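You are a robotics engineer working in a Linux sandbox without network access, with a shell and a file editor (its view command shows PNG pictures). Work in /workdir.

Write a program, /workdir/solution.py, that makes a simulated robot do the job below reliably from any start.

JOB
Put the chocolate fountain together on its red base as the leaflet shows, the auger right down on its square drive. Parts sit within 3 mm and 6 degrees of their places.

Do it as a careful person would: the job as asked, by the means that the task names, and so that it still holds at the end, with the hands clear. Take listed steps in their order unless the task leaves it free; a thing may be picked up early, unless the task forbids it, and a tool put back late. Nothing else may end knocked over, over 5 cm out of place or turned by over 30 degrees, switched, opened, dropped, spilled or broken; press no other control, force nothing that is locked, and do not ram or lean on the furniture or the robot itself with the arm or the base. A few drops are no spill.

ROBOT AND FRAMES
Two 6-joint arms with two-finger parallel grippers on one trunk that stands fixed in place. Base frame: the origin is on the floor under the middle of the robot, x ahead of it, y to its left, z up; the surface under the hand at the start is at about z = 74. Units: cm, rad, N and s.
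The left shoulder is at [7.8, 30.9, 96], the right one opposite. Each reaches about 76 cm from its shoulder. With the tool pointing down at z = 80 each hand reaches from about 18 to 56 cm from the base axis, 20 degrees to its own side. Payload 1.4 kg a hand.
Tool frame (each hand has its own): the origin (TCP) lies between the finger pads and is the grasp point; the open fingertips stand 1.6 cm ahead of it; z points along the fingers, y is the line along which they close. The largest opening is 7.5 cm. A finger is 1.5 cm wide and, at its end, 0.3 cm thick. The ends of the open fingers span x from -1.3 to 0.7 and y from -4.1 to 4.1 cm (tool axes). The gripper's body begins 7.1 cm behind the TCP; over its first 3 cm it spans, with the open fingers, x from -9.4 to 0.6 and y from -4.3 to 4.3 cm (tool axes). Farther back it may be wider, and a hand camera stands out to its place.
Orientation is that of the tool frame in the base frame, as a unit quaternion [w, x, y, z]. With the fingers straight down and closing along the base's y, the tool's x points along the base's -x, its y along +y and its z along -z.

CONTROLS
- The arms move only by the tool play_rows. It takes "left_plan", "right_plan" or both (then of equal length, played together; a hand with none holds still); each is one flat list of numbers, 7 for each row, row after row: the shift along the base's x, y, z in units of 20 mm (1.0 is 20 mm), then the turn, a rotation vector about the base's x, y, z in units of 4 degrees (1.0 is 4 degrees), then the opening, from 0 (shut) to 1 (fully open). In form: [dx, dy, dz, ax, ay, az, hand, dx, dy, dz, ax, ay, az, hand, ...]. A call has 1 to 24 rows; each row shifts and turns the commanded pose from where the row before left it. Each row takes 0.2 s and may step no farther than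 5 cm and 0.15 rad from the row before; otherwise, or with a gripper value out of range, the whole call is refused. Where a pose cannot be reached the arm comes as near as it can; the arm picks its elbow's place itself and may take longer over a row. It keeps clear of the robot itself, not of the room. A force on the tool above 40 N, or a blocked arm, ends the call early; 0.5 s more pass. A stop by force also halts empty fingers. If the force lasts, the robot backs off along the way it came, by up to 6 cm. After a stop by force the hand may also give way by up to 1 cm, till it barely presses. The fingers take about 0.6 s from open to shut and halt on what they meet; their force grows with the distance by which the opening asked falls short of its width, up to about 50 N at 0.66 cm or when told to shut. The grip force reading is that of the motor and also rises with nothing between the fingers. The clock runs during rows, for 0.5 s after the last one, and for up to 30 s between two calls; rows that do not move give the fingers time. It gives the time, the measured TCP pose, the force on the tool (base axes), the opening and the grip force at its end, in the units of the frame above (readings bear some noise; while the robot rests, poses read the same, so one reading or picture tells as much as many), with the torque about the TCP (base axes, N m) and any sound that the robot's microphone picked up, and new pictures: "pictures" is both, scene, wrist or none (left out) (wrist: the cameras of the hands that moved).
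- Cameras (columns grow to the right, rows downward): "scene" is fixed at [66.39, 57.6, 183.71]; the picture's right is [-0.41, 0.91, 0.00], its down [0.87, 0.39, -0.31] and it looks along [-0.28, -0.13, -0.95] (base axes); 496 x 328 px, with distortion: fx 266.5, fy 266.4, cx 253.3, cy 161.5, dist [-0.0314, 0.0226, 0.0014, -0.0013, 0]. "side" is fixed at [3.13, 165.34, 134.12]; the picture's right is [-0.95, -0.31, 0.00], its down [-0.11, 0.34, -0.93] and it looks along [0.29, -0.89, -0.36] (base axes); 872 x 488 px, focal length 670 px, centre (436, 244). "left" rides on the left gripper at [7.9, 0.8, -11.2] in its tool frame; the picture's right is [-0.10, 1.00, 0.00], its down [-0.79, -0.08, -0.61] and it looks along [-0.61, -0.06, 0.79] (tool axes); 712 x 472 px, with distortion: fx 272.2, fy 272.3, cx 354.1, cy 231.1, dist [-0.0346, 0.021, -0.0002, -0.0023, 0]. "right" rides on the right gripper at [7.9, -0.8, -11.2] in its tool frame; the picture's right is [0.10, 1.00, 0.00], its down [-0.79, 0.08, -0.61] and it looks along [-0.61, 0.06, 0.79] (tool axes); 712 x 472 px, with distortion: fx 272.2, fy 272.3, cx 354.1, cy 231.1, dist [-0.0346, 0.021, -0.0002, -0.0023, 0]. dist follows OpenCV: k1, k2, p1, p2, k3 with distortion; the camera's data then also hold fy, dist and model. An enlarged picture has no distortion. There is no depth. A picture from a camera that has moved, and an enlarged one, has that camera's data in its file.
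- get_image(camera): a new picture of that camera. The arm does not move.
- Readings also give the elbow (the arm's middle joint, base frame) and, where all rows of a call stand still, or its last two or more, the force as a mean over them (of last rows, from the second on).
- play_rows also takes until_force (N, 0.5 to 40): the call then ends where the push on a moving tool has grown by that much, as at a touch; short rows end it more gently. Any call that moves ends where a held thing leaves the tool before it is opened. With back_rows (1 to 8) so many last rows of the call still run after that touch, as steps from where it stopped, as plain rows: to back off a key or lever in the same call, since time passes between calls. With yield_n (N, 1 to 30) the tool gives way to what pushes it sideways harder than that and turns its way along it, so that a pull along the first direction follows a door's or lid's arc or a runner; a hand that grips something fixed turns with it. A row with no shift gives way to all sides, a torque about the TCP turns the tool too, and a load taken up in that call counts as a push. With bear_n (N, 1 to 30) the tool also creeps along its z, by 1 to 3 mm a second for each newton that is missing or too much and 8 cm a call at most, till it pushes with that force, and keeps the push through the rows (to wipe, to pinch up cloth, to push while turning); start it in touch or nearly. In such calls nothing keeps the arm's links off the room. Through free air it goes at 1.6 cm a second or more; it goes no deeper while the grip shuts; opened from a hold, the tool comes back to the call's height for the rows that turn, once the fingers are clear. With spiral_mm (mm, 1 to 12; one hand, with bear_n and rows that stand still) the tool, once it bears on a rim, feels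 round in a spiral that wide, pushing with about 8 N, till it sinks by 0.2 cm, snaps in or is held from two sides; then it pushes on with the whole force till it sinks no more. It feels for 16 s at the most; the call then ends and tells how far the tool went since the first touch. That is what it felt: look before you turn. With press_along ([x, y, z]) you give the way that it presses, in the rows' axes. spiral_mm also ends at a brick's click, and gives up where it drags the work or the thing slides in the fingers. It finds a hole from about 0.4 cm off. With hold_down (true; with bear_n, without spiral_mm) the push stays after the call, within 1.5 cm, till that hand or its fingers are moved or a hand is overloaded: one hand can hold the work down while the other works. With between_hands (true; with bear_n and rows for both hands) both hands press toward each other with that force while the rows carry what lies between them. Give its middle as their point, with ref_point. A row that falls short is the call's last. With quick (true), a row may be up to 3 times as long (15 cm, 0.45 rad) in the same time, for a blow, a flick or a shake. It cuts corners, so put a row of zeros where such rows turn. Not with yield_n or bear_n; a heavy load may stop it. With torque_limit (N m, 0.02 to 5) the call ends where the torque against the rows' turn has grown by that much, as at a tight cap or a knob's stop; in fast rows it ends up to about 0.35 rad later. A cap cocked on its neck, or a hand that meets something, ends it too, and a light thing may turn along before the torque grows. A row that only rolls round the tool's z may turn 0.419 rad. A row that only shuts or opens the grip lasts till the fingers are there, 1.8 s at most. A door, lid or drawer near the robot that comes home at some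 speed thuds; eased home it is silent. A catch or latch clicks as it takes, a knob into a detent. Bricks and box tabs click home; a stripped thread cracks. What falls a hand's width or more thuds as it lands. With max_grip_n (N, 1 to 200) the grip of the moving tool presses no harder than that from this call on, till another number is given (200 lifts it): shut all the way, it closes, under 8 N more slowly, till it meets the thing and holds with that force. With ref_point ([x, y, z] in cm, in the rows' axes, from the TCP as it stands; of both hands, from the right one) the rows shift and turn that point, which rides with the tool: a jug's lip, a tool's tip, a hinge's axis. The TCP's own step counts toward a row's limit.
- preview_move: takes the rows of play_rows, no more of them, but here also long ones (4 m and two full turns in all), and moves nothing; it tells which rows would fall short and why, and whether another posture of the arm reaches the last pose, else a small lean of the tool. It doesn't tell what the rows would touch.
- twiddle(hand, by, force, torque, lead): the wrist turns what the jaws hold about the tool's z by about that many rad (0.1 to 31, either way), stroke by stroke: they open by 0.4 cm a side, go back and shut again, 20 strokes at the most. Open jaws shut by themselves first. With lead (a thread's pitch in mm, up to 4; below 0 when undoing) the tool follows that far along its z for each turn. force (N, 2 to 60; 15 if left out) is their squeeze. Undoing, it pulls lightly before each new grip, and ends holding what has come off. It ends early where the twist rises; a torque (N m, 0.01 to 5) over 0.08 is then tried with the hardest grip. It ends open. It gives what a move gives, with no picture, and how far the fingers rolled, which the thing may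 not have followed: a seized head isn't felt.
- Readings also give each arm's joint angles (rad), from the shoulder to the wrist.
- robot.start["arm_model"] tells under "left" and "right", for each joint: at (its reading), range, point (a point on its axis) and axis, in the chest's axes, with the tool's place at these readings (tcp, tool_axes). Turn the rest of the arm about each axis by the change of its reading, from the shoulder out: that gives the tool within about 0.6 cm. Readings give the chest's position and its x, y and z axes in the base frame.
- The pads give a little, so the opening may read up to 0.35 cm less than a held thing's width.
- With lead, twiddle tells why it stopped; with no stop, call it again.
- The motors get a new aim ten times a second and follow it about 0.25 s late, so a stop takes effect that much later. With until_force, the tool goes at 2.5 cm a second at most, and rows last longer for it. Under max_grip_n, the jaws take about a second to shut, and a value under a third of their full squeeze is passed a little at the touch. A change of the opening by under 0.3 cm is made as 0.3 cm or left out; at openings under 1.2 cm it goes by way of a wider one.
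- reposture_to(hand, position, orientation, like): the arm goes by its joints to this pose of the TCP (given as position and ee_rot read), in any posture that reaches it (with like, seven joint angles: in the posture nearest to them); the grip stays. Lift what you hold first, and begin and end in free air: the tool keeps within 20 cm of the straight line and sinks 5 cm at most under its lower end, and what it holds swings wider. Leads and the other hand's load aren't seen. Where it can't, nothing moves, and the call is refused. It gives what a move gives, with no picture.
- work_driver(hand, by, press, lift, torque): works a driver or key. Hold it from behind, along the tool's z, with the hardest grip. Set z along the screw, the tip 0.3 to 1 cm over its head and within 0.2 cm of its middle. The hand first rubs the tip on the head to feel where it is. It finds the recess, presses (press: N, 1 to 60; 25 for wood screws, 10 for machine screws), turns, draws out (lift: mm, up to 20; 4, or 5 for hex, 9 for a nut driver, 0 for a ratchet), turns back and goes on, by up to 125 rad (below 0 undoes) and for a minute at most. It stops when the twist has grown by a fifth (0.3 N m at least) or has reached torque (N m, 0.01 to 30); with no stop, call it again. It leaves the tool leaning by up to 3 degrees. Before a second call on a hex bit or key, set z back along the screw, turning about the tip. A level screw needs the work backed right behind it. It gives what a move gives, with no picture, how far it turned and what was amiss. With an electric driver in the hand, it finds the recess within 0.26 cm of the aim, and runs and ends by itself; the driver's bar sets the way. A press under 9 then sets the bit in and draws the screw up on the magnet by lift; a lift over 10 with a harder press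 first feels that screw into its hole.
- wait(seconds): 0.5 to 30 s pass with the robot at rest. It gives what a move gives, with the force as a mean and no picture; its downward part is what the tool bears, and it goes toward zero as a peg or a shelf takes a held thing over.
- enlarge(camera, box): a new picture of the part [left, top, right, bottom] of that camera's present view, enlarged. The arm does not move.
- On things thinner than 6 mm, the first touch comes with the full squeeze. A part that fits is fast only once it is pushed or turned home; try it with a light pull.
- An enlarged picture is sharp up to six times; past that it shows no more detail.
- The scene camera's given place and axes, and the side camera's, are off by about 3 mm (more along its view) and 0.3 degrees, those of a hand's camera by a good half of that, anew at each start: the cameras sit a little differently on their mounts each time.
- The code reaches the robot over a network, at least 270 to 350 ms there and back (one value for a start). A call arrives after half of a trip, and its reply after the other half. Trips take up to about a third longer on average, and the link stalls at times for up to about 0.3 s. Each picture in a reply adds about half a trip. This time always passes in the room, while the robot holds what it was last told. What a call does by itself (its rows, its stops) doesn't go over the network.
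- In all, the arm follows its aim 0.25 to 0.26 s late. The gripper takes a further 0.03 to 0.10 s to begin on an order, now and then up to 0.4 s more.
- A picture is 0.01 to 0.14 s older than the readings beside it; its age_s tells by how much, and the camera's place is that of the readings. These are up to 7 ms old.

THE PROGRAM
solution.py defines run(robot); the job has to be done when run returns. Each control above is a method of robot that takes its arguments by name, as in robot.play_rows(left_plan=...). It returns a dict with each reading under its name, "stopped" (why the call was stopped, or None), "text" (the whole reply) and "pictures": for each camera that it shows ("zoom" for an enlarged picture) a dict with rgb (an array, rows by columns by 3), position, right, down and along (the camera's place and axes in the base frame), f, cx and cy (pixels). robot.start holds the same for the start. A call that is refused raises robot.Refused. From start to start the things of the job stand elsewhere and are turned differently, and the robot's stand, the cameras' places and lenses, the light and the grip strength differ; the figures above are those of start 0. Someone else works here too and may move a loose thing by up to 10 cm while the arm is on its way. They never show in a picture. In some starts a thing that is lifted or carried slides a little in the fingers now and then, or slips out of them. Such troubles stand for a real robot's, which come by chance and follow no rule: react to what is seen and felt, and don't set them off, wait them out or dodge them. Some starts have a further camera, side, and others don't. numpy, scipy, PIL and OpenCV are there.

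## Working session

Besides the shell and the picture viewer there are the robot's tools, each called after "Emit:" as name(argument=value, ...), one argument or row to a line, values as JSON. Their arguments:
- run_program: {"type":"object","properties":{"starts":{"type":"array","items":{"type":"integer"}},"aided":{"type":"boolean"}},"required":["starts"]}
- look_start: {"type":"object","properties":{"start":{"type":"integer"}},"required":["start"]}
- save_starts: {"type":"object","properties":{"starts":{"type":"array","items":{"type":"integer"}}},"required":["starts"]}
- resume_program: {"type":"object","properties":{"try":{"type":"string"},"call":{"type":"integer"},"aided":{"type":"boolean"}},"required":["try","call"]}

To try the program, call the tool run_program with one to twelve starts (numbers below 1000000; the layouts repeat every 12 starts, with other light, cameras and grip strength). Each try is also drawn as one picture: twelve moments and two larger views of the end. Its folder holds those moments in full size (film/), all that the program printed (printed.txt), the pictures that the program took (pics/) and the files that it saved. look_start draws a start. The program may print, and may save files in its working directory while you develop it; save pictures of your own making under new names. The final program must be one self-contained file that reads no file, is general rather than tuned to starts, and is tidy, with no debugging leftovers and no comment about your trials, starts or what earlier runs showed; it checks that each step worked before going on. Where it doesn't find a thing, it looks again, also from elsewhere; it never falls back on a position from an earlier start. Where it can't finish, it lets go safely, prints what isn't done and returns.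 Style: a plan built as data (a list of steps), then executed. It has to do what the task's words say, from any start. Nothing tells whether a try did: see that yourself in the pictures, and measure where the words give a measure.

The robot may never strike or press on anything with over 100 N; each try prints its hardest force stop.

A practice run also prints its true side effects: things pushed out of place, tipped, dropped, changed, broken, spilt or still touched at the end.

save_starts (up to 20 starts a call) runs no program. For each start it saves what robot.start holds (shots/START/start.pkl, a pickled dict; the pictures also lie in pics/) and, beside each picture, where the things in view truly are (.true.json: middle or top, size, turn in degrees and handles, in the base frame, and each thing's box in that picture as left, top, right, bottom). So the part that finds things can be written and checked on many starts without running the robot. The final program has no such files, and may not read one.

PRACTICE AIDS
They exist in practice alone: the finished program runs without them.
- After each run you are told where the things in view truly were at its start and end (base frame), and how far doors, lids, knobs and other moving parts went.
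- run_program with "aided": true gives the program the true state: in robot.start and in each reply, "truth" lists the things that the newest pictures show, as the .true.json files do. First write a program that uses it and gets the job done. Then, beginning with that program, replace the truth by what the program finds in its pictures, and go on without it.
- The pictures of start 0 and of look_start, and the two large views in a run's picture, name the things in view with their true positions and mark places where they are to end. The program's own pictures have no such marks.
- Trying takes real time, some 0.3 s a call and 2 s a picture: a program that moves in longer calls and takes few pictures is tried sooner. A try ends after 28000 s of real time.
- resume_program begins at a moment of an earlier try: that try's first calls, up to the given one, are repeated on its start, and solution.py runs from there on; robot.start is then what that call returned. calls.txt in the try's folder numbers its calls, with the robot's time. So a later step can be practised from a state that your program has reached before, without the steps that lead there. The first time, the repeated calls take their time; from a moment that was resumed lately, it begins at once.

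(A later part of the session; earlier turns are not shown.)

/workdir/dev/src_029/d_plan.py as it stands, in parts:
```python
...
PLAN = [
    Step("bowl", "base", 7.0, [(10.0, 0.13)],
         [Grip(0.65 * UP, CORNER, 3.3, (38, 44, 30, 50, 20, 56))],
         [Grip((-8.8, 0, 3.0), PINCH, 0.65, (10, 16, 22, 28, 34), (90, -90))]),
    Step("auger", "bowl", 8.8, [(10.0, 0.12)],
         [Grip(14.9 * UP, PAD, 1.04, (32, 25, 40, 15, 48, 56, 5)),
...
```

Emit:
run_program(
  starts=[168,169,182,183,172,185,186,187,260,177,178,179],
  aided=true,
)

```text
start 168: the program ran to its end; ended at 615 s after 395 calls; force stops 0; side effects: none; picture: runs/032_start168/film.png
truly, at the start (base frame, cm): fountain base middle [38.1, 51.8, 79.1], turned -83.0 degrees; fountain bowl middle [35.5, 72.9, 76.1], turned -176.0 degrees; fountain auger middle [27.3, 23.1, 83.2], turned -87.0 degrees; fountain tower middle [22.8, 52.8, 81.7], turned -172.0 degrees; large fountain tier middle [40.7, 34.6, 75.6], turned -90.0 degrees; middle fountain tier middle [48.8, 14.4, 75.6], turned -132.0 degrees; small fountain tier middle [58.2, 49.8, 75.6], turned -110.0 degrees; fountain crown middle [52.2, 83.7, 75.3], turned -61.0 degrees; peg board middle [27.0, 28.1, 75.1], turned -87.0 degrees
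truly, at the end (base frame, cm): fountain base middle [38.1, 51.8, 79.1], turned -83.0 degrees; fountain bowl middle [38.5, 51.8, 83.1], turned 159.0 degrees; fountain auger middle [38.5, 51.9, 91.0], turned 7.0 degrees; fountain tower middle [38.6, 51.9, 89.1], turned 133.0 degrees; large fountain tier middle [38.6, 51.9, 86.9], turned -115.0 degrees; middle fountain tier middle [38.6, 51.9, 90.1], turned -77.0 degrees; small fountain tier middle [38.6, 51.9, 93.1], turned -119.0 degrees; fountain crown middle [38.6, 51.9, 97.1], turned -40.0 degrees; press barrel middle [28.5, -66.0, 79.0], turned -90.0 degrees
real 1260s calls 395 cpu 54 {'play_rows': 744, 'get_image': 241, 'enlarge': 28, 'wait': 179}

start 169: the program ran to its end; ended at 664 s after 433 calls; force stops 0; side effects: none; picture: runs/032_start169/film.png
truly, at the start (base frame, cm): fountain base middle [39.4, 45.4, 79.1], turned -92.0 degrees; fountain bowl middle [30.4, 72.4, 76.1], turned -60.0 degrees; fountain auger middle [29.4, 15.2, 83.2], turned -85.0 degrees; fountain tower middle [26.4, 44.2, 81.7], turned -3.0 degrees; large fountain tier middle [47.8, 27.0, 75.6], turned -76.0 degrees; middle fountain tier middle [43.0, 4.1, 75.6], turned 27.0 degrees; small fountain tier middle [52.1, 60.4, 75.6], turned -82.0 degrees; fountain crown middle [54.1, 41.2, 75.3], turned 168.0 degrees; peg board middle [28.9, 20.1, 75.1], turned -85.0 degrees
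truly, at the end (base frame, cm): fountain base middle [39.4, 45.4, 79.1], turned -92.0 degrees; fountain bowl middle [39.9, 45.4, 83.1], turned -95.0 degrees; fountain auger middle [39.9, 45.4, 91.0], turned -2.0 degrees; fountain tower middle [39.9, 45.4, 89.1], turned -37.0 degrees; large fountain tier middle [40.0, 45.4, 86.9], turned -31.0 degrees; middle fountain tier middle [40.0, 45.4, 90.1], turned 87.0 degrees; small fountain tier middle [40.0, 45.4, 93.1], turned -62.0 degrees; fountain crown middle [40.0, 45.4, 97.1], turned 93.0 degrees; press barrel middle [28.5, -71.0, 79.0], turned -90.0 degrees
real 1383s calls 433 cpu 76 {'play_rows': 803, 'get_image': 237, 'enlarge': 60, 'wait': 191}

start 182: the program ran to its end; ended at 757 s after 472 calls; force stops 0; side effects: none; picture: runs/032_start182/film.png
truly, at the start (base frame, cm): fountain base middle [48.0, 9.7, 79.1], turned -132.0 degrees; fountain bowl middle [64.5, 26.2, 76.1], turned 38.0 degrees; fountain auger middle [22.9, -8.3, 83.2], turned -146.0 degrees; fountain tower middle [29.9, -6.7, 82.7], turned -142.0 degrees; large fountain tier middle [55.5, -18.7, 75.6], turned 54.0 degrees; middle fountain tier middle [36.3, -24.3, 75.6], turned -126.0 degrees; small fountain tier middle [64.1, -6.4, 75.6], turned -42.0 degrees; fountain crown middle [76.1, 10.3, 75.3], turned 43.0 degrees; peg board middle [27.0, -5.4, 75.1], turned -146.0 degrees
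truly, at the end (base frame, cm): fountain base middle [48.0, 9.7, 79.1], turned -132.0 degrees; fountain bowl middle [48.3, 9.5, 83.1], turned 14.0 degrees; fountain auger middle [48.3, 9.4, 91.0], turned -132.0 degrees; fountain tower middle [48.3, 9.5, 89.1], turned -107.0 degrees; large fountain tier middle [48.3, 9.5, 86.9], turned 104.0 degrees; middle fountain tier middle [48.4, 9.5, 90.1], turned -91.0 degrees; small fountain tier middle [48.4, 9.5, 93.1], turned -42.0 degrees; fountain crown middle [48.3, 9.5, 97.1], turned 62.0 degrees
real 1431s calls 472 cpu 78 {'play_rows': 855, 'get_image': 249, 'enlarge': 45, 'wait': 185}

start 183: the program ran to its end; ended at 704 s after 435 calls; force stops 0; side effects: none; picture: runs/032_start183/film.png
truly, at the start (base frame, cm): fountain base middle [51.5, 6.5, 79.1], turned -137.0 degrees; fountain bowl middle [66.6, 25.4, 76.1], turned -53.0 degrees; fountain auger middle [25.8, -5.8, 83.2], turned -138.0 degrees; fountain tower middle [43.3, 17.0, 81.7], turned -29.0 degrees; large fountain tier middle [41.3, -15.1, 75.6], turned -130.0 degrees; middle fountain tier middle [34.6, -35.8, 75.6], turned -20.0 degrees; small fountain tier middle [66.3, -7.0, 75.6], turned 131.0 degrees; fountain crown middle [72.9, 3.8, 75.3], turned 77.0 degrees; peg board middle [29.5, -2.5, 75.1], turned -138.0 degrees
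truly, at the end (base frame, cm): fountain base middle [51.5, 6.5, 79.1], turned -137.0 degrees; fountain bowl middle [51.8, 6.2, 83.1], turned -74.0 degrees; fountain auger middle [51.8, 6.2, 91.0], turned -142.0 degrees; fountain tower middle [51.8, 6.2, 89.1], turned -40.0 degrees; large fountain tier middle [51.9, 6.2, 86.9], turned -110.0 degrees; middle fountain tier middle [51.9, 6.2, 90.1], turned 60.0 degrees; small fountain tier middle [51.9, 6.2, 93.1], turned 151.0 degrees; fountain crown middle [51.9, 6.1, 97.1], turned 75.0 degrees
real 1411s calls 435 cpu 71 {'play_rows': 810, 'get_image': 257, 'enlarge': 65, 'wait': 190}

start 172: the program ran to its end; ended at 657 s after 428 calls; force stops 0; side effects: none; picture: runs/032_start172/film.png
truly, at the start (base frame, cm): fountain base middle [37.8, 45.4, 79.1], turned -86.0 degrees; fountain bowl middle [32.5, 70.1, 76.1], turned -86.0 degrees; fountain auger middle [29.2, 16.7, 83.2], turned -90.0 degrees; fountain tower middle [30.1, 22.1, 82.7], turned -106.0 degrees; large fountain tier middle [42.0, 28.0, 75.6], turned -91.0 degrees; middle fountain tier middle [56.9, 10.4, 75.6], turned 120.0 degrees; small fountain tier middle [57.9, 55.4, 75.6], turned -106.0 degrees; fountain crown middle [58.5, 71.1, 75.3], turned 85.0 degrees; peg board middle [29.2, 21.7, 75.1], turned -90.0 degrees
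truly, at the end (base frame, cm): fountain base middle [37.8, 45.4, 79.1], turned -86.0 degrees; fountain bowl middle [38.3, 45.5, 83.1], turned -120.0 degrees; fountain auger middle [38.3, 45.5, 91.0], turned 3.0 degrees; fountain tower middle [38.3, 45.5, 89.1], turned -29.0 degrees; large fountain tier middle [38.4, 45.5, 86.9], turned -136.0 degrees; middle fountain tier middle [38.3, 45.5, 90.1], turned 165.0 degrees; small fountain tier middle [38.3, 45.5, 93.1], turned -61.0 degrees; fountain crown middle [38.4, 45.5, 97.1], turned 70.0 degrees; press barrel middle [28.5, -71.0, 79.0], turned -90.0 degrees; press piston middle [28.5, -60.0, 75.5], turned -90.0 degrees; barrel seal middle [28.5, -49.0, 74.2], turned -90.0 degrees
real 1263s calls 428 cpu 64 {'play_rows': 735, 'get_image': 220, 'enlarge': 57, 'wait': 170}

start 185: the program ran to its end; ended at 789 s after 484 calls; force stops 0; side effects: none; picture: runs/032_start185/film.png
truly, at the start (base frame, cm): fountain base middle [51.1, 6.6, 79.1], turned -137.0 degrees; fountain bowl middle [64.0, 25.0, 76.1], turned -135.0 degrees; fountain auger middle [25.0, -8.8, 83.2], turned -144.0 degrees; fountain tower middle [37.3, 11.7, 81.7], turned -160.0 degrees; large fountain tier middle [49.6, -18.9, 75.6], turned -144.0 degrees; middle fountain tier middle [30.4, -26.8, 75.6], turned -23.0 degrees; small fountain tier middle [71.6, 8.7, 75.6], turned 52.0 degrees; fountain crown middle [59.9, -4.0, 75.3], turned -38.0 degrees; peg board middle [29.0, -5.9, 75.1], turned -144.0 degrees
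truly, at the end (base frame, cm): fountain base middle [51.1, 6.6, 79.1], turned -137.0 degrees; fountain bowl middle [51.4, 6.2, 83.1], turned -165.0 degrees; fountain auger middle [51.4, 6.2, 91.0], turned -137.0 degrees; fountain tower middle [51.5, 6.2, 89.1], turned -159.0 degrees; large fountain tier middle [51.5, 6.3, 86.9], turned -109.0 degrees; middle fountain tier middle [51.5, 6.2, 90.1], turned 7.0 degrees; small fountain tier middle [51.6, 6.2, 93.1], turned 61.0 degrees; fountain crown middle [51.5, 6.2, 97.1], turned 10.0 degrees; leaflet middle [-1.5, -93.2, 87.3], turned -135.0 degrees
crown: the crown has been moved
real 1428s calls 484 cpu 75 {'play_rows': 833, 'get_image': 249, 'enlarge': 72, 'wait': 183}

start 186: the program ran to its end; ended at 846 s after 483 calls; force stops 0; side effects: none; picture: runs/032_start186/film.png
truly, at the start (base frame, cm): fountain base middle [51.9, 10.7, 79.1], turned 39.0 degrees; fountain bowl middle [67.6, 28.7, 76.1], turned -38.0 degrees; fountain auger middle [27.9, -6.1, 83.2], turned -137.0 degrees; fountain tower middle [35.1, 4.7, 82.7], turned 51.0 degrees; large fountain tier middle [46.0, -13.8, 75.6], turned 53.0 degrees; middle fountain tier middle [32.3, -24.1, 75.6], turned -140.0 degrees; small fountain tier middle [66.8, -5.7, 75.6], turned -74.0 degrees; fountain crown middle [77.7, 12.2, 75.3], turned 136.0 degrees; peg board middle [31.6, -2.6, 75.1], turned -137.0 degrees
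truly, at the end (base frame, cm): fountain base middle [51.9, 10.7, 79.1], turned 39.0 degrees; fountain bowl middle [51.7, 11.0, 83.1], turned -63.0 degrees; fountain auger middle [51.7, 11.0, 91.0], turned -142.0 degrees; fountain tower middle [51.7, 11.0, 89.1], turned 71.0 degrees; large fountain tier middle [51.8, 11.0, 86.9], turned 83.0 degrees; middle fountain tier middle [51.8, 11.0, 90.1], turned -101.0 degrees; small fountain tier middle [51.8, 11.0, 93.1], turned -102.0 degrees; fountain crown middle [51.8, 11.0, 97.1], turned 136.0 degrees; barrel seal middle [-21.6, -54.8, 74.2], turned -135.0 degrees; parts block middle [-21.6, -70.4, 75.5], turned -135.0 degrees; leaflet middle [-1.5, -93.2, 87.3], turned -135.0 degrees
   STOPPED 370 stopped in row 8 (right hand): the held thing left the tool; the comma
small: the small is not where it was
real 1532s calls 483 cpu 110 {'play_rows': 918, 'get_image': 255, 'enlarge': 40, 'wait': 185}

start 187: the program ran to its end; ended at 744 s after 439 calls; force stops 0; side effects: none; picture: runs/032_start187/film.png
truly, at the start (base frame, cm): fountain base middle [50.8, 9.1, 79.1], turned -153.0 degrees; fountain bowl middle [65.5, 29.1, 76.1], turned 169.0 degrees; fountain auger middle [25.7, -5.8, 83.2], turned -132.0 degrees; fountain tower middle [36.5, -10.5, 81.7], turned -136.0 degrees; large fountain tier middle [46.0, -18.9, 75.6], turned -39.0 degrees; middle fountain tier middle [31.0, -32.0, 75.6], turned -162.0 degrees; small fountain tier middle [69.0, -0.3, 75.6], turned -9.0 degrees; fountain crown middle [79.7, 19.5, 75.3], turned 136.0 degrees; peg board middle [29.1, -2.1, 75.1], turned -132.0 degrees
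truly, at the end (base frame, cm): fountain base middle [50.8, 9.1, 79.1], turned -153.0 degrees; fountain bowl middle [51.0, 8.7, 83.1], turned 143.0 degrees; fountain auger middle [51.0, 8.7, 91.0], turned -64.0 degrees; fountain tower middle [51.1, 8.7, 89.1], turned -110.0 degrees; large fountain tier middle [51.1, 8.7, 86.9], turned -14.0 degrees; middle fountain tier middle [51.1, 8.7, 90.1], turned -122.0 degrees; small fountain tier middle [51.1, 8.7, 93.1], turned 10.0 degrees; fountain crown middle [51.1, 8.7, 97.1], turned 100.0 degrees; star die middle [-18.0, -66.8, 77.1], turned -135.0 degrees; parts block middle [-21.6, -70.4, 75.5], turned -135.0 degrees; leaflet middle [-1.5, -93.2, 87.3], turned -135.0 degrees
auger: the crown has been moved
real 1471s calls 439 cpu 85 {'play_rows': 883, 'get_image': 265, 'enlarge': 31, 'wait': 190}

start 260: the program ran to its end; ended at 940 s after 577 calls; force stops 0; side effects: none; picture: runs/032_start260/film.png
truly, at the start (base frame, cm): fountain base middle [46.9, 8.8, 79.1], turned -134.0 degrees; fountain bowl middle [65.7, 29.3, 76.1], turned 164.0 degrees; fountain auger middle [27.2, -6.2, 83.2], turned -164.0 degrees; fountain tower middle [33.1, -24.3, 76.2], turned 177.0 degrees; large fountain tier middle [54.5, -17.1, 75.6], turned 119.0 degrees; middle fountain tier middle [24.2, -22.1, 75.6], turned 136.0 degrees; small fountain tier middle [68.8, 2.8, 75.6], turned -6.0 degrees; fountain crown middle [79.8, 19.3, 75.3], turned -39.0 degrees; peg board middle [32.0, -4.9, 75.1], turned -164.0 degrees
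truly, at the end (base frame, cm): fountain base middle [46.9, 8.8, 79.1], turned -134.0 degrees; fountain bowl middle [47.3, 8.5, 83.1], turned 140.0 degrees; fountain auger middle [47.2, 8.5, 91.0], turned -135.0 degrees; fountain tower middle [47.3, 8.5, 89.1], turned 34.0 degrees; large fountain tier middle [47.4, 8.6, 86.9], turned 153.0 degrees; middle fountain tier middle [47.4, 8.5, 90.1], turned -139.0 degrees; small fountain tier middle [47.3, 8.6, 93.1], turned 5.0 degrees; fountain crown middle [47.4, 8.5, 97.1], turned -20.0 degrees; leaflet middle [-1.5, -93.2, 87.3], turned -135.0 degrees
bowl: the crown is out of reach for that grasp
middle: the middle has been moved
   STOPPED 425 stopped in row 7 (right hand): the held thing left the tool; the comma
small: the small is not where it was
real 1739s calls 577 cpu 81 {'play_rows': 1070, 'get_image': 281, 'enlarge': 58, 'wait': 234}

start 177: the program ran to its end; ended at 705 s after 452 calls; force stops 0; side effects: none; picture: runs/032_start177/film.png
truly, at the start (base frame, cm): fountain base middle [40.2, 46.8, 79.1], turned -85.0 degrees; fountain bowl middle [38.3, 78.7, 76.1], turned -77.0 degrees; fountain auger middle [33.2, 16.6, 83.2], turned -91.0 degrees; fountain tower middle [31.0, 23.3, 82.7], turned -71.0 degrees; large fountain tier middle [52.9, 27.9, 75.6], turned -117.0 degrees; middle fountain tier middle [53.1, 9.6, 75.6], turned -76.0 degrees; small fountain tier middle [58.9, 50.2, 75.6], turned -63.0 degrees; fountain crown middle [58.1, 78.1, 75.3], turned 77.0 degrees; barrel seal middle [33.5, -49.0, 74.2], turned -90.0 degrees; star die middle [44.5, -55.0, 77.1], turned -90.0 degrees; parts block middle [44.5, -60.0, 75.5], turned -90.0 degrees; press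 piston middle [33.5, -60.0, 75.5], turned -90.0 degrees; press barrel middle [33.5, -71.0, 79.0], turned -90.0 degrees; peg board middle [33.3, 21.6, 75.1], turned -91.0 degrees
truly, at the end (base frame, cm): fountain base middle [40.2, 46.8, 79.1], turned -85.0 degrees; fountain bowl middle [40.6, 46.9, 83.1], turned -112.0 degrees; fountain auger middle [40.6, 46.8, 91.0], turned -86.0 degrees; fountain tower middle [40.7, 46.9, 89.1], turned -2.0 degrees; large fountain tier middle [40.7, 47.0, 86.9], turned -121.0 degrees; middle fountain tier middle [40.7, 46.9, 90.1], turned -36.0 degrees; small fountain tier middle [40.7, 46.9, 93.1], turned -103.0 degrees; fountain crown middle [40.7, 46.9, 97.1], turned 95.0 degrees
   STOPPED 54 stopped in row 9 (left hand): the held thing left the tool; the comman
bowl: the crown is not where it was
bowl: the bowl has been moved
real 1383s calls 452 cpu 81 {'play_rows': 776, 'get_image': 244, 'enlarge': 78, 'wait': 187}

start 178: the program ran to its end; ended at 815 s after 490 calls; force stops 0; side effects: none; picture: runs/032_start178/film.png
truly, at the start (base frame, cm): fountain base middle [51.1, 6.9, 79.1], turned -136.0 degrees; fountain bowl middle [63.6, 27.8, 76.1], turned -84.0 degrees; fountain auger middle [26.9, -7.4, 83.2], turned -160.0 degrees; fountain tower middle [41.0, 17.0, 81.7], turned 178.0 degrees; large fountain tier middle [48.6, -17.8, 75.6], turned 52.0 degrees; middle fountain tier middle [36.9, -30.7, 75.6], turned 127.0 degrees; small fountain tier middle [63.9, -3.8, 75.6], turned 174.0 degrees; fountain crown middle [73.0, 8.0, 75.3], turned -134.0 degrees; peg board middle [31.6, -5.7, 75.1], turned -160.0 degrees
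truly, at the end (base frame, cm): fountain base middle [51.1, 6.9, 79.1], turned -136.0 degrees; fountain bowl middle [51.4, 6.6, 83.1], turned -99.0 degrees; fountain auger middle [51.4, 6.6, 91.0], turned -137.0 degrees; fountain tower middle [51.5, 6.6, 89.1], turned 173.0 degrees; large fountain tier middle [51.5, 6.7, 86.9], turned 72.0 degrees; middle fountain tier middle [51.5, 6.6, 90.1], turned 163.0 degrees; small fountain tier middle [51.5, 6.6, 93.1], turned 164.0 degrees; fountain crown middle [51.5, 6.6, 97.1], turned 170.0 degrees; leaflet middle [-1.5, -93.2, 87.3], turned -135.0 degrees
bowl: the crown is out of reach for that grasp
bowl: the bowl has been moved
real 1463s calls 490 cpu 78 {'play_rows': 870, 'get_image': 252, 'enlarge': 53, 'wait': 193}

start 179: the program ran to its end; ended at 832 s after 480 calls; force stops 0; side effects: none; picture: runs/032_start179/film.png
truly, at the start (base frame, cm): fountain base middle [53.6, 8.4, 79.1], turned 137.0 degrees; fountain bowl middle [69.0, 24.9, 76.1], turned -146.0 degrees; fountain auger middle [24.4, -9.0, 83.2], turned -134.0 degrees; fountain tower middle [34.1, 10.3, 81.7], turned -176.0 degrees; large fountain tier middle [51.6, -16.4, 75.6], turned -138.0 degrees; middle fountain tier middle [40.1, -26.7, 75.6], turned -126.0 degrees; small fountain tier middle [64.3, -7.7, 75.6], turned -155.0 degrees; fountain crown middle [71.4, 0.7, 75.3], turned -75.0 degrees; peg board middle [27.9, -5.4, 75.1], turned -134.0 degrees
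truly, at the end (base frame, cm): fountain base middle [53.6, 8.4, 79.1], turned 137.0 degrees; fountain bowl middle [53.4, 8.1, 83.1], turned -171.0 degrees; fountain auger middle [53.4, 8.1, 91.0], turned -134.0 degrees; fountain tower middle [53.4, 8.1, 89.1], turned -161.0 degrees; large fountain tier middle [53.5, 8.0, 86.9], turned -143.0 degrees; middle fountain tier middle [53.5, 8.0, 90.1], turned -86.0 degrees; small fountain tier middle [53.4, 8.1, 93.1], turned -135.0 degrees; fountain crown middle [53.4, 8.1, 97.1], turned 25.0 degrees; leaflet middle [-1.5, -93.2, 87.3], turned -135.0 degrees; parts block middle [-21.6, -70.4, 75.5], turned -135.0 degrees
   STOPPED 247 stopped in row 7 (left hand): the held thing left the tool; the comman
large: the large is not where it was
real 1463s calls 480 cpu 75 {'play_rows': 885, 'get_image': 261, 'enlarge': 32, 'wait': 188}
```

```bash
cd /workdir && cat build.py && python3 build.py && head -30 solution.py && cat src/c_vision.py && awk 'length>100' solution.py | wc -l; grep -n "truth\|open(\|print(" solution.py
```

```text
import glob,sys
src=''.join(open(f).read() for f in sorted(glob.glob('/workdir/src/*.py')))
open('/workdir/dev/sol.py','w').write(src)
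extra=''.join('\n\n'+open(f).read() for f in sys.argv[1:])
open('/workdir/solution.py','w').write(src+extra)
compile(src+extra,'solution.py','exec')
from collections import namedtuple
from contextlib import suppress
from copy import copy
from functools import cached_property, partial
from itertools import product

import cv2
import numpy as np
from scipy.sparse.csgraph import dijkstra
from scipy.spatial import ConvexHull
from scipy.spatial.transform import Rotation

UP = np.array([0.0, 0.0, 1.0])
DEG = np.pi / 180
TABLE = 74.0


# ---------------------------------------------------------------- geometry

def unit(v):
    return v / np.maximum(np.linalg.norm(v, axis=-1, keepdims=True), 1e-12)


def rot(v):
    """Matrix of a rotation vector."""
    return cv2.Rodrigues(np.asarray(v, float))[0]


def rotvec(R):
    return Rotation.from_matrix(R).as_rotvec()


# ------------------------------------------------------------------ vision

def gripper_solids(width):
    """The pieces of a gripper that block its camera's view, in the tool's frame."""
    half = width / 2
    corners = [(0.8, 0.45, 1.75), (-0.9, 0.45, 1.75), (0.8, 2.65, -5.9), (-6.5, 2.65, -5.9)]
    fingers = [Solid([(x, side * (half + y), z) for x, thick, z in corners for y in (-0.08, thick)])
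               for side in (-1, 1)]
    body = Solid([(x, y, z) for x in (-9.4, 0.8) for y in (-5, 5) for z in (-20, -5.85)])
    rail = Solid([(x, y, z) for x in (-9.4, 0.8) for y in (-half - 2.7, half + 2.7)
                  for z in (-7.5, -5.85)])
    return fingers + [body, rail]


def camera_pose(picture):
    axes = np.array([picture["right"], picture["down"], picture["along"]], float).T
    return pose(picture["position"], Rotation.from_matrix(axes).as_matrix())


class View:
    """A picture without distortion, with the camera's pose and what rides in front of it."""

    BINS = 8

    def __init__(self, picture):
        self.pose, self.riders = camera_pose(picture), []
        self.f = float(picture["f"])
        self.centre = np.array([picture["cx"], picture["cy"]], float) - 0.5
        image = picture["rgb"].astype(np.float32)
        self.size = np.array(image.shape[1::-1])
        valid = np.ones(image.shape[:2], np.float32)
        if picture.get("dist") is not None:
            (cx, cy), f = self.centre, self.f
            source = np.array([[f, 0, cx], [0, picture.get("fy", f), cy], [0, 0, 1]])
            target = np.array([[f, 0, cx], [0, f, cy], [0, 0, 1]])
            maps = cv2.initUndistortRectifyMap(source, np.array(picture["dist"], float), None,
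                                               target, tuple(map(int, self.size)), cv2.CV_32FC1)
            image = cv2.remap(image, *maps, cv2.INTER_CUBIC, borderMode=cv2.BORDER_REPLICATE)
            valid = cv2.remap(valid, *maps, cv2.INTER_LINEAR)
        self.valid = cv2.erode((valid > 0.9).astype(np.uint8), np.ones((5, 5), np.uint8),
                               borderValue=0) > 0
        self.image = cv2.GaussianBlur(16 * np.sqrt(np.clip(image, 0, 255) + 12), (0, 0), 0.6)
        across = np.linalg.norm(self.image[:, 2:] - self.image[:, :-2], axis=2)
        self.grain = 1.2 + 0.75 * float(np.percentile(across, 40))

    @property
    def eye(self):
        return self.pose[:3, 3]

    def cover(self, shape, T):
        """Note something that stands in the way; it keeps its place in the picture."""
        self.riders.append((shape, inv(self.pose) @ T))

    def project(self, points):
        q = (np.asarray(points, float) - self.eye) @ self.pose[:3, :3]
        return self.centre + self.f * q[..., :2] / np.maximum(q[..., 2:], 1e-3)

    def pixel(self, points):
        """Row and column of the nearest pixel to each point."""
        at = np.round(np.clip(self.project(points), 0, self.size - 1)).astype(int)
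        return at[..., 1], at[..., 0]

    def shows(self, points):
        return self.valid[self.pixel(points)] & ((points - self.eye) @ self.pose[:3, 2] > 1)

    def plain(self, points, others):
        """Which points are in the picture and covered by none of some placed parts."""
        keep = self.shows(points)
        for shape, T in [*others, *((s, self.pose @ T) for s, T in self.riders)]:
            if keep.any():
                back = inv(T)
                keep[keep] = ~shape.hides(apply(back, self.eye), apply(back, points[keep]))
        return keep

    def uncovered(self, others):
        """A mask of the pixels that are well clear of some placed parts."""
        pixels = np.dstack(np.meshgrid(*(np.arange(1, size, 3) for size in self.size)))
        rays = np.dstack([(pixels - self.centre) / self.f, np.ones(pixels.shape[:2])])
        mask = self.plain(apply(self.pose, 200 * rays.reshape(-1, 3)), others)
        mask = cv2.resize(mask.reshape(rays.shape[:2]).astype(np.uint8), self.valid.shape[::-1])
        return cv2.erode(mask, np.ones((5, 5), np.uint8))

    def tints(self, points):
        """Which points show the table's green, and which the brown of wood."""
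        red, green, blue = np.moveaxis(self.image[self.pixel(points)], -1, 0)
        return (green > red + 1) & (green > blue + 1), (red > green + 14) & (green > blue + 18)

    def bins(self, normals):
        angles = np.arctan2(normals[:, 1], normals[:, 0])
        return np.round(angles / np.pi * self.BINS).astype(int) % self.BINS

    @cached_property
    def edge_maps(self):
        """For each direction, how clearly an edge runs across it at each pixel (0 to 1)."""
        smooth = cv2.GaussianBlur(self.image, (0, 0), 0.8)
        gx, gy = (cv2.Sobel(smooth, -1, *order) / 4 for order in ((1, 0), (0, 1)))
        xx, xy, yy = (gx * gx).sum(2), (gx * gy).sum(2), (gy * gy).sum(2)
        angles = (np.arange(self.BINS) * np.pi / self.BINS).astype(np.float32)
        power = [np.sqrt(np.maximum(c * c * xx + 2 * c * s * xy + s * s * yy, 0))
                 for c, s in zip(np.cos(angles), np.sin(angles))]
        maps = []
        for k in range(self.BINS):
            clear = np.maximum(power[k] - 1.6 * power[(k + self.BINS // 2) % self.BINS], 0)
            clear = clear * clear / (clear * clear + (2 * self.grain) ** 2) * self.valid
            maps.append(cv2.GaussianBlur(clear.astype(np.float32), (0, 0), 0.9))
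        return np.array(maps)

    @cached_property
    def loose_maps(self):
        """The same, forgiving a pixel's error."""
        return np.array([cv2.dilate(plane, np.ones((3, 3), np.uint8)) for plane in self.edge_maps])

    def find_edges(self, pixels, normals, reach):
        """Offsets and weights of the edges along each normal."""
        steps = np.arange(-reach - 1.5, reach + 1.6, 0.5)
        tangents = normals[:, ::-1] * [1, -1]
        line = pixels[:, None] + steps[None, :, None] * normals[:, None]
        profile = sum(cv2.remap(self.image, (line + k * tangents[:, None]).astype(np.float32),
                                None, cv2.INTER_LINEAR, borderMode=cv2.BORDER_REPLICATE)
                      for k in (-1.3, 0, 1.3)) / 3
        slope = np.linalg.norm(profile[:, 3:] - profile[:, :-3], axis=2)
        left, mid, right = slope[:, :-2], slope[:, 1:-1], slope[:, 2:]
        peak = (mid > left) & (mid >= right)
        offsets = (steps[1:-4] + 0.75
                   + 0.25 * (left - right) / np.minimum(left + right - 2 * mid, -1e-6) * peak)
        return offsets, peak * mid ** 3 / (mid ** 3 + (1.6 * self.grain) ** 3)


def outline(view, parts, others=(), most=600):
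    """Points and tangents of those edges of some placed parts that are in plain view."""
    points, tangents = [], []
    for shape, T in parts:
        eye = apply(inv(T), view.eye)
        distance = np.linalg.norm(eye - [0, 0, shape.height / 2])
        p, t = shape.edges(eye, max(0.04, 3 * distance / view.f))
        points.append(apply(T, p))
        tangents.append(t @ T[:3, :3].T)
    points, tangents = np.vstack(points), np.vstack(tangents)
    keep = np.flatnonzero(view.shows(points))
    keep = keep[::1 + len(keep) // (2 * most)]
    keep = keep[view.plain(points[keep], [*parts, *others])]
    return points[keep], tangents[keep]


def in_picture(view, points, tangents):
    """Pixels and normals of an outline."""
    pixels = view.project(points)
    return pixels, unit(view.project(points + 0.01 * tangents) - pixels)[:, ::-1] * [1, -1]


def best_shifts(view, pixels, normals, reach, count):
    """The picture shifts under which an outline lies best on the picture's edges."""
    side = 2 * reach + 1
    total = np.zeros((side, side), np.float32)
    for (x, y), k in zip(np.round(pixels).astype(int) - reach, view.bins(normals)):
        patch = view.edge_maps[k, max(y, 0):max(y + side, 0), max(x, 0):max(x + side, 0)]
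        top, left = max(-y, 0), max(-x, 0)
        total[top:top + patch.shape[0], left:left + patch.shape[1]] += patch
    ys, xs = np.nonzero(total >= cv2.dilate(total, np.ones((5, 5), np.uint8)))
    order = np.argsort(-total[ys, xs])[:count]
    return [(total[ys[i], xs[i]] / len(pixels), np.array([xs[i], ys[i]]) - reach) for i in order]


class Fit:
    """The rigid motion that lays the edges of some placed parts on a picture's edges.

    The motion is a twist about the first part's origin, and the prior is its covariance.
    Support is the share of the outline that the picture bears out.
    """

    FEWEST = 15

    def __init__(self, view, parts, prior, others=()):
        self.view, self.start, self.others = view, list(parts), list(others)
        self.pivot = self.start[0][1][:3, 3]
        self.prior = self.doubt = prior + 1e-10 * np.eye(6)
        self.stiffness = np.linalg.inv(self.prior)
        self.twist, self.support, self.count = np.zeros(6), 0.0, 0

    @property
    def motion(self):
        return twisted(self.twist, self.pivot)

    @property
    def parts(self):
        motion = self.motion
        return [(shape, motion @ T) for shape, T in self.start]

    @property
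    def pose(self):
        return self.motion @ self.start[0][1]

    @property
    def merit(self):
        surprise = self.twist @ self.stiffness @ self.twist
        return self.support * min(1, self.count / 40) - 0.003 * surprise

    def slopes(self, points):
        """Derivative of each point's pixel by the twist."""
        view = self.view
        q = (points - view.eye) @ view.pose[:3, :3]
        by_shift = view.f / q[:, 2, None, None] * (
            view.pose[:3, :2].T - (q[:, :2] / q[:, 2:])[:, :, None] * view.pose[:3, 2])
        arm = points - self.pivot - self.twist[:3]
        return np.concatenate([by_shift, np.cross(arm[:, None], by_shift)], 2)

    def pull(self, points, normals, pixels, weigh):
        """Move the outline toward the edges that weigh() chooses beside some pixels."""
        own = apply(inv(self.motion), points)
        for _ in range(4):
            moved = apply(self.motion, own)
            gap, weight = weigh(((pixels - self.view.project(moved)) * normals).sum(1))
            slope = np.einsum("ni,nij->nj", normals, self.slopes(moved))
            weighted = slope.T * weight * min(1.0, 120 / len(points))
            self.doubt = np.linalg.inv(weighted @ slope + self.stiffness)
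            self.twist = self.twist + self.doubt @ (weighted @ gap - self.stiffness @ self.twist)

    def refine(self, widths=(2.5, 1.6, 1.0, 0.7)):
        for width in widths:
            points, tangents = outline(self.view, self.parts, self.others)
            self.count, self.support = len(points), 0.0
            if self.count < self.FEWEST:
                break
            pixels, normals = in_picture(self.view, points, tangents)
            offsets, strength = self.view.find_edges(pixels, normals, np.ceil(2.5 * width))

            def weigh(moved):
                gaps = offsets + moved[:, None]
                liking = strength * np.exp(-0.5 * (gaps / width) ** 2)
                best = np.arange(len(gaps)), liking.argmax(1)
                self.support = float(liking[best].mean())
                return gaps[best], liking[best] / width ** 2

            self.pull(points, normals, pixels, weigh)
        return self

    def search(self, tries=3):
        """Look for the parts all over the prior's spread, then refine."""
        view, seeds = self.view, []
        points, _ = outline(view, self.parts, self.others, most=150)
        if len(points) < self.FEWEST:
            return self
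        slope = self.slopes(points)
        middle = slope.mean(0)
        scatter = middle @ self.prior @ middle.T
        reach = int(np.clip(3 * np.sqrt(np.linalg.eigvalsh(scatter)[-1]), 3, 150))
        gain = self.prior @ middle.T @ np.linalg.inv(scatter + 1e-6 * np.eye(2))
        values, vectors = np.linalg.eigh(self.prior - gain @ middle @ self.prior)
        root = vectors * np.sqrt(np.maximum(values, 0))
        _, blur, ways = np.linalg.svd(slope.reshape(-1, 6) @ root / np.sqrt(len(points)),
                                      full_matrices=False)
        ranges = [np.linspace(-2, 2, 2 * int(min(most, b / 1.2)) + 1) * (b >= 1.2)
                  for b, most in zip(blur, (4, 2))]
        for a, b in product(*ranges):
            self.twist = root @ (a * ways[0] + b * ways[1])
            points, tangents = outline(view, self.parts, self.others, most=150)
            if len(points) >= self.FEWEST:
                pixels, normals = in_picture(view, points, tangents)
                seeds += [(score, self.twist, points, normals, pixels + shift)
                          for score, shift in best_shifts(view, pixels, normals, reach, 2)]
        self.twist = np.zeros(6)
        best = copy(self).refine()
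        for _, twist, *outlined in sorted(seeds, key=lambda seed: -seed[0])[:tries]:
            trial = copy(self)
            trial.twist = twist
            trial.pull(*outlined, lambda gap: (gap, np.full(len(gap), 0.2)))
            best = max(best, trial.refine(), key=lambda fit: fit.merit)
        return best


def table_spots(view, centre, reach):
    """Points of the table round a centre, a few pixels apart."""
    ticks = np.arange(-reach, reach, 2.6 * np.linalg.norm(view.eye - [*centre[:2], TABLE]) / view.f)
    spots = np.array([(*centre[:2] + way, TABLE) for way in product(ticks, ticks)])
    return spots[view.shows(spots)]


def scan(view, maps, parts, spots):
    """Slide the middle of some parts over spots: (score, shift) of each cell's best place."""
    shape, T = parts[0]
    shifts = (spots - apply(T, shape.height / 2 * UP)) * [1, 1, 0]
    side = 0.12 * np.linalg.norm(view.eye - spots.mean(0))
    patches, cells = (np.floor(spots * count / side) @ [1000, 1, 0] for count in (1, 3))
    found = []
    for patch in np.unique(patches):
        near = shifts[patches == patch]
        shift = near.mean(0)
        points, tangents = outline(view, [(s, shifted(T, shift)) for s, T in parts], most=70)
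        if len(points) >= Fit.FEWEST:
            bins = view.bins(in_picture(view, points, tangents)[1])
            at = view.pixel(points + (near - shift)[:, None])
            scores = maps[(bins, *at)].sum(1) / (len(points) + 5)
            order = np.argsort(-scores)
            best = order[np.unique(cells[patches == patch][order], return_index=True)[1]]
            found += zip(scores[best], near[best])
    return found


def scan_for_board(view, spots):
    """(score, pose) of the places where a board's worth of wood has green on both sides."""
    spots = spots[view.tints(spots + circle(2.5, 4)[:, None] + UP)[1].any(0)][:, None]
    inside = [(x, y, 1) for x in np.linspace(-9, 9, 7) for y in (-2.6, 2.6)]
    side = [(x, 4.7, 0) for x in np.linspace(-9, 9, 6)] + [(-11.4, 2, 0), (11.4, 2, 0)]
    found = []
    for turn in spun(np.arange(0, 180, 4) * DEG) if len(spots) else ():
        left, right = (view.tints(spots + way * apply(turn, side))[0].mean(1) for way in (-1, 1))
        scores = view.tints(spots + apply(turn, inside))[1].mean(1) * np.sqrt(left * right)
        if scores.max() > 0.3:
            found.append((scores.max(), shifted(turn, spots[scores.argmax(), 0])))
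    return found
0
2106:            print(f"{steps[0].part}: {setback}")
2131:        print(f"Not fitted: {', '.join(step.part for step in steps)} ({reason})")
```

```bash
cd /workdir && head -40 solution.py && wc -l solution.py && cat build.py && ls runs | tail -30
```

```text
from collections import namedtuple
from contextlib import suppress
from copy import copy
from functools import cached_property, partial
from itertools import product

import cv2
import numpy as np
from scipy.sparse.csgraph import dijkstra
from scipy.spatial import ConvexHull
from scipy.spatial.transform import Rotation

UP = np.array([0.0, 0.0, 1.0])
DEG = np.pi / 180
TABLE = 74.0


# ---------------------------------------------------------------- geometry

def unit(v):
    return v / np.maximum(np.linalg.norm(v, axis=-1, keepdims=True), 1e-12)


def rot(v):
    """Matrix of a rotation vector."""
    return cv2.Rodrigues(np.asarray(v, float))[0]


def rotvec(R):
    return Rotation.from_matrix(R).as_rotvec()


def swing(a, b):
    """The smallest rotation that takes direction a to direction b."""
    axis = np.cross(a, b)
    return rot(unit(axis) * np.arctan2(np.linalg.norm(axis), a @ b))


def wrap(angle, period=2 * np.pi):
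    return (angle + period / 2) % period - period / 2
2132 solution.py
import glob,sys
src=''.join(open(f).read() for f in sorted(glob.glob('/workdir/src/*.py')))
open('/workdir/dev/sol.py','w').write(src)
extra=''.join('\n\n'+open(f).read() for f in sys.argv[1:])
open('/workdir/solution.py','w').write(src+extra)
compile(src+extra,'solution.py','exec')
030_start175
030_start248
030_start249
030_start250
030_start251
030_start254
031_start166
031_start167
031_start170
031_start171
031_start173
031_start174
031_start175
031_start248
031_start249
031_start250
031_start251
031_start254
032_start168
032_start169
032_start172
032_start177
032_start178
032_start179
032_start182
032_start183
032_start185
032_start186
032_start187
032_start260
```

```bash
cd /workdir && cat src/z_run.py && head -20 src/a_geometry.py && grep -n "^# -----" solution.py
```

```text
# -------------------------------------------------------------- the whole job

def detours(job, steps):
    """The moves for parts that might not go straight to their places when their turn comes."""
    for step in steps:
        prospect, T = Prospect(job.arms, step, job.poses), job.poses[step.part]
        risk = prospect.worst(T)
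        if risk > prospect.least + 6:
            choice, spot = prospect.detour(job.world.ground, due=step is steps[0])
            if choice.cost < HOPELESS and (prospect.direct(T).cost == np.inf
                                           or max(choice.cost, prospect.worst(spot)) < risk):
                yield step, choice, spot


def stranded(job, steps):
    """Those of the later steps whose parts stand out of reach, when it is the rake's turn."""
    for step in steps[1:] if steps[0].part == RAKE else ():
        T = job.poses[step.part]
        if (step.part != "tower" and abs(T[2, 2]) > 0.9
                and min(range_of(arm, T) for arm in job.arms) > 68
                and Prospect(job.arms, step, job.poses).worst(T) == np.inf):
            yield step


def attempt(job, steps):
    """One go at the first of some steps, from whatever state the things are in."""
    step = steps[0]
    job.find()
    arm = next((arm for arm in job.arms if arm.load), None)
    if arm and (arm.load != step.part or seating_turn(arm, step, job.poses)[0] == np.inf
                or any(detours(job, steps[1:]))):
        job.put_away(arm)
    if not (arm and arm.load):
        for moved, choice, spot in detours(job, steps):
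            job.take(moved, choice)
            job.set_down(choice.arm, spot)
        arm = job.fetch(step, list(stranded(job, steps)))
    for far in stranded(job, steps):
        job.rake(arm, far)
    job.seat(arm, step)


def carry_out(job, steps):
    """Do the first of some steps, trying again after setbacks."""
    for arm in job.arms:
        arm.shunned.clear()
    for _ in range(12):
        try:
            return attempt(job, steps)
        except Setback as setback:
            print(f"{steps[0].part}: {setback}")
            if isinstance(setback, Lost):
                job.world.lose(setback.name, setback.last)
    raise Stuck("too many setbacks")


def clear_hands(job):
    """Put down whatever is still held, and swing the arms aside."""
    for arm in job.arms:
        for way in job.put_away, job.put_away, job.release:
            with suppress(Setback):
                if arm.load:
                    way(arm)
    for arm in job.arms * 2:
        with suppress(Setback):
            job.park(arm)


def run(robot):
    job, steps = Job(robot), list(PLAN)
    try:
        while steps:
            carry_out(job, steps)
            steps.pop(0)
    except (Stuck, robot.Refused) as reason:
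        print(f"Not fitted: {', '.join(step.part for step in steps)} ({reason})")
    clear_hands(job)
from collections import namedtuple
from contextlib import suppress
from copy import copy
from functools import cached_property, partial
from itertools import product

import cv2
import numpy as np
from scipy.sparse.csgraph import dijkstra
from scipy.spatial import ConvexHull
from scipy.spatial.transform import Rotation

UP = np.array([0.0, 0.0, 1.0])
DEG = np.pi / 180
TABLE = 74.0


# ---------------------------------------------------------------- geometry

def unit(v):
18:# ---------------------------------------------------------------- geometry
109:# ------------------------------------------------------------------ shapes
303:# ------------------------------------------------------------------ vision
615:# -------------------------------------------------------------- kinematics
693:# ---------------------------------------------------------------- the plan
759:# ------------------------------------------------------------------ one arm
1005:# ---------------------------------------------------------------- planning
1306:# -------------------------------------------------------- what is where
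1655:# ------------------------------------------------------------ getting about
1792:# ------------------------------------------------------------ handling parts
2056:# -------------------------------------------------------------- the whole job
```

```bash
cd /workdir && cat src/d_plan.py && PYTHONPATH=dev:$PYTHONPATH python3 - <<'E'
p='src/a_geometry.py'
s=open(p).read()
doc='''"""Put the chocolate fountain together on its base.

The parts are found by fitting models of their shapes to the camera pictures. PLAN lists them in
the order of assembly; each is taken, lined up over the fountain under a hand camera, lowered or
turned onto its seat and checked before the next one's turn comes.
"""
'''
if not s.startswith('"""'):
    open(p,'w').write(doc+s)
E
python3 build.py && head -12 solution.py && awk 'length>100' solution.py | wc -l && grep -n "truth\|open(" solution.py
```

```text
# ---------------------------------------------------------------- the plan

# A grip: a point of the part, the point between the fingers that goes there, the part's width
# at that point, the hand's tilts from the part's axis (the most favoured first) and its rolls.
Grip = namedtuple("Grip", "point touch width tilts rolls", defaults=[(0,)])
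CORNER, PAD, TIP, PINCH = (0.7, 0, 1.6), (-0.2, 0, 0.5), (0, 0, 1.1), (0, 0, 1.45)

# A step: the part, what it goes on, the height of its foot over the base's when it is home and
# at the narrow places on the way down (with the leeway there), the grips for fitting it, spare
# grips that will do for moving it about the table and, for a square fit, the turns to try.
Step = namedtuple("Step", "part onto seat gates grips spares twists", defaults=[[], ()])

PLAN = [
    Step("bowl", "base", 7.0, [(10.0, 0.13)],
         [Grip(0.65 * UP, CORNER, 3.3, (38, 44, 30, 50, 20, 56))],
         [Grip((-8.8, 0, 3.0), PINCH, 0.65, (10, 16, 22, 28, 34), (90, -90))]),
    Step("auger", "bowl", 8.8, [(10.0, 0.12)],
         [Grip(14.9 * UP, PAD, 1.04, (32, 25, 40, 15, 48, 56, 5)),
          Grip(14.6 * UP, TIP, 1.04, (58, 66, 75))],
         [Grip(14.4 * UP, TIP, 1.04, (90, -90, 115, -115, -65)),
          *(Grip(z * UP, TIP, 2.2, (90, -90, 60, -60, 120, -120)) for z in (11, 7.5, 4))],
         twists=(0, 0, 0, 7, -7, 0, 15, -15, 23, -23, 31, -31, 39, -39)),
    Step("tower", "bowl", 7.4, [(25.2, 0.35), (8.8, 0.13)],
         [Grip(10.6 * UP, PAD, 3.8, (45, 51, 38, 57, 65, 75))],
         [Grip(7.2 * UP, PAD, 4.3, (90, -90, 120, -120, -60))]),
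    Step("large", "tower", 11.3, [(25.2, 0.4), (14.5, 0.1)],
         [Grip(2.25 * UP, CORNER, 5.1, (54, 58, 45, 30, 15))]),
    Step("middle", "tower", 14.45, [(25.2, 0.4), (17.55, 0.1)],
         [Grip(2.25 * UP, CORNER, 4.6, (45, 52, 38, 58, 25, 10))]),
    Step("small", "tower", 17.5, [(25.2, 0.4), (21.1, 0.1)],
         [Grip(2.25 * UP, CORNER, 4.1, (45, 52, 38, 56, 60, 25, 10))]),
    Step("crown", "tower", 21.7, [(25.2, 0.4), (22.8, 0.1)],
         [Grip(2.7 * UP, PAD, 5.4, (42, 48, 34, 54, 22, 10, 65))],
         [Grip((-2.1, 0, 1.95), PINCH, 0.65, (38, 44, 50, 55, 60, 65, 70), (90, -90)),
          Grip(0.6 * UP, TIP, 4.1, (-124, 130, -130, 90, -90))]),
]
STEPS = {step.part: step for step in PLAN}

# The part that, on the way to its place, draws in those that stand out of reach.
RAKE = "auger"

# How parts lie on their sides: the height of the middle of the foot, and the tilt.
SIDE = {"auger": (1.2, 90), "tower": (2.83, 94.4), "crown": (2.0, 76.5)}
UPRIGHT = spun(0)


def lying(name, by):
    height, tilt = SIDE[name]
    return spun(np.arange(0, 360, by) * DEG) @ pose(height * UP, rot([0, tilt * DEG, 0]))


def propped(name):
    """Poses with one side of the foot on the table and the other up on something."""
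    edge = np.array([SHAPES[name].r[1], 0, 0])
    return np.array([turn @ about(edge, rot([0, tilt * DEG, 0]))
                     for tilt in (12, 24) for turn in spun(TURNS[::3])])


def is_propped(T):
    return 5 * DEG < lean(T) < 45 * DEG


def middle_of(name, T):
    return apply(T, SHAPES[name].height / 2 * UP)
"""Put the chocolate fountain together on its base.

The parts are found by fitting models of their shapes to the camera pictures. PLAN lists them in
the order of assembly; each is taken, lined up over the fountain under a hand camera, lowered or
turned onto its seat and checked before the next one's turn comes.
"""
from collections import namedtuple
from contextlib import suppress
from copy import copy
from functools import cached_property, partial
from itertools import product

0
```

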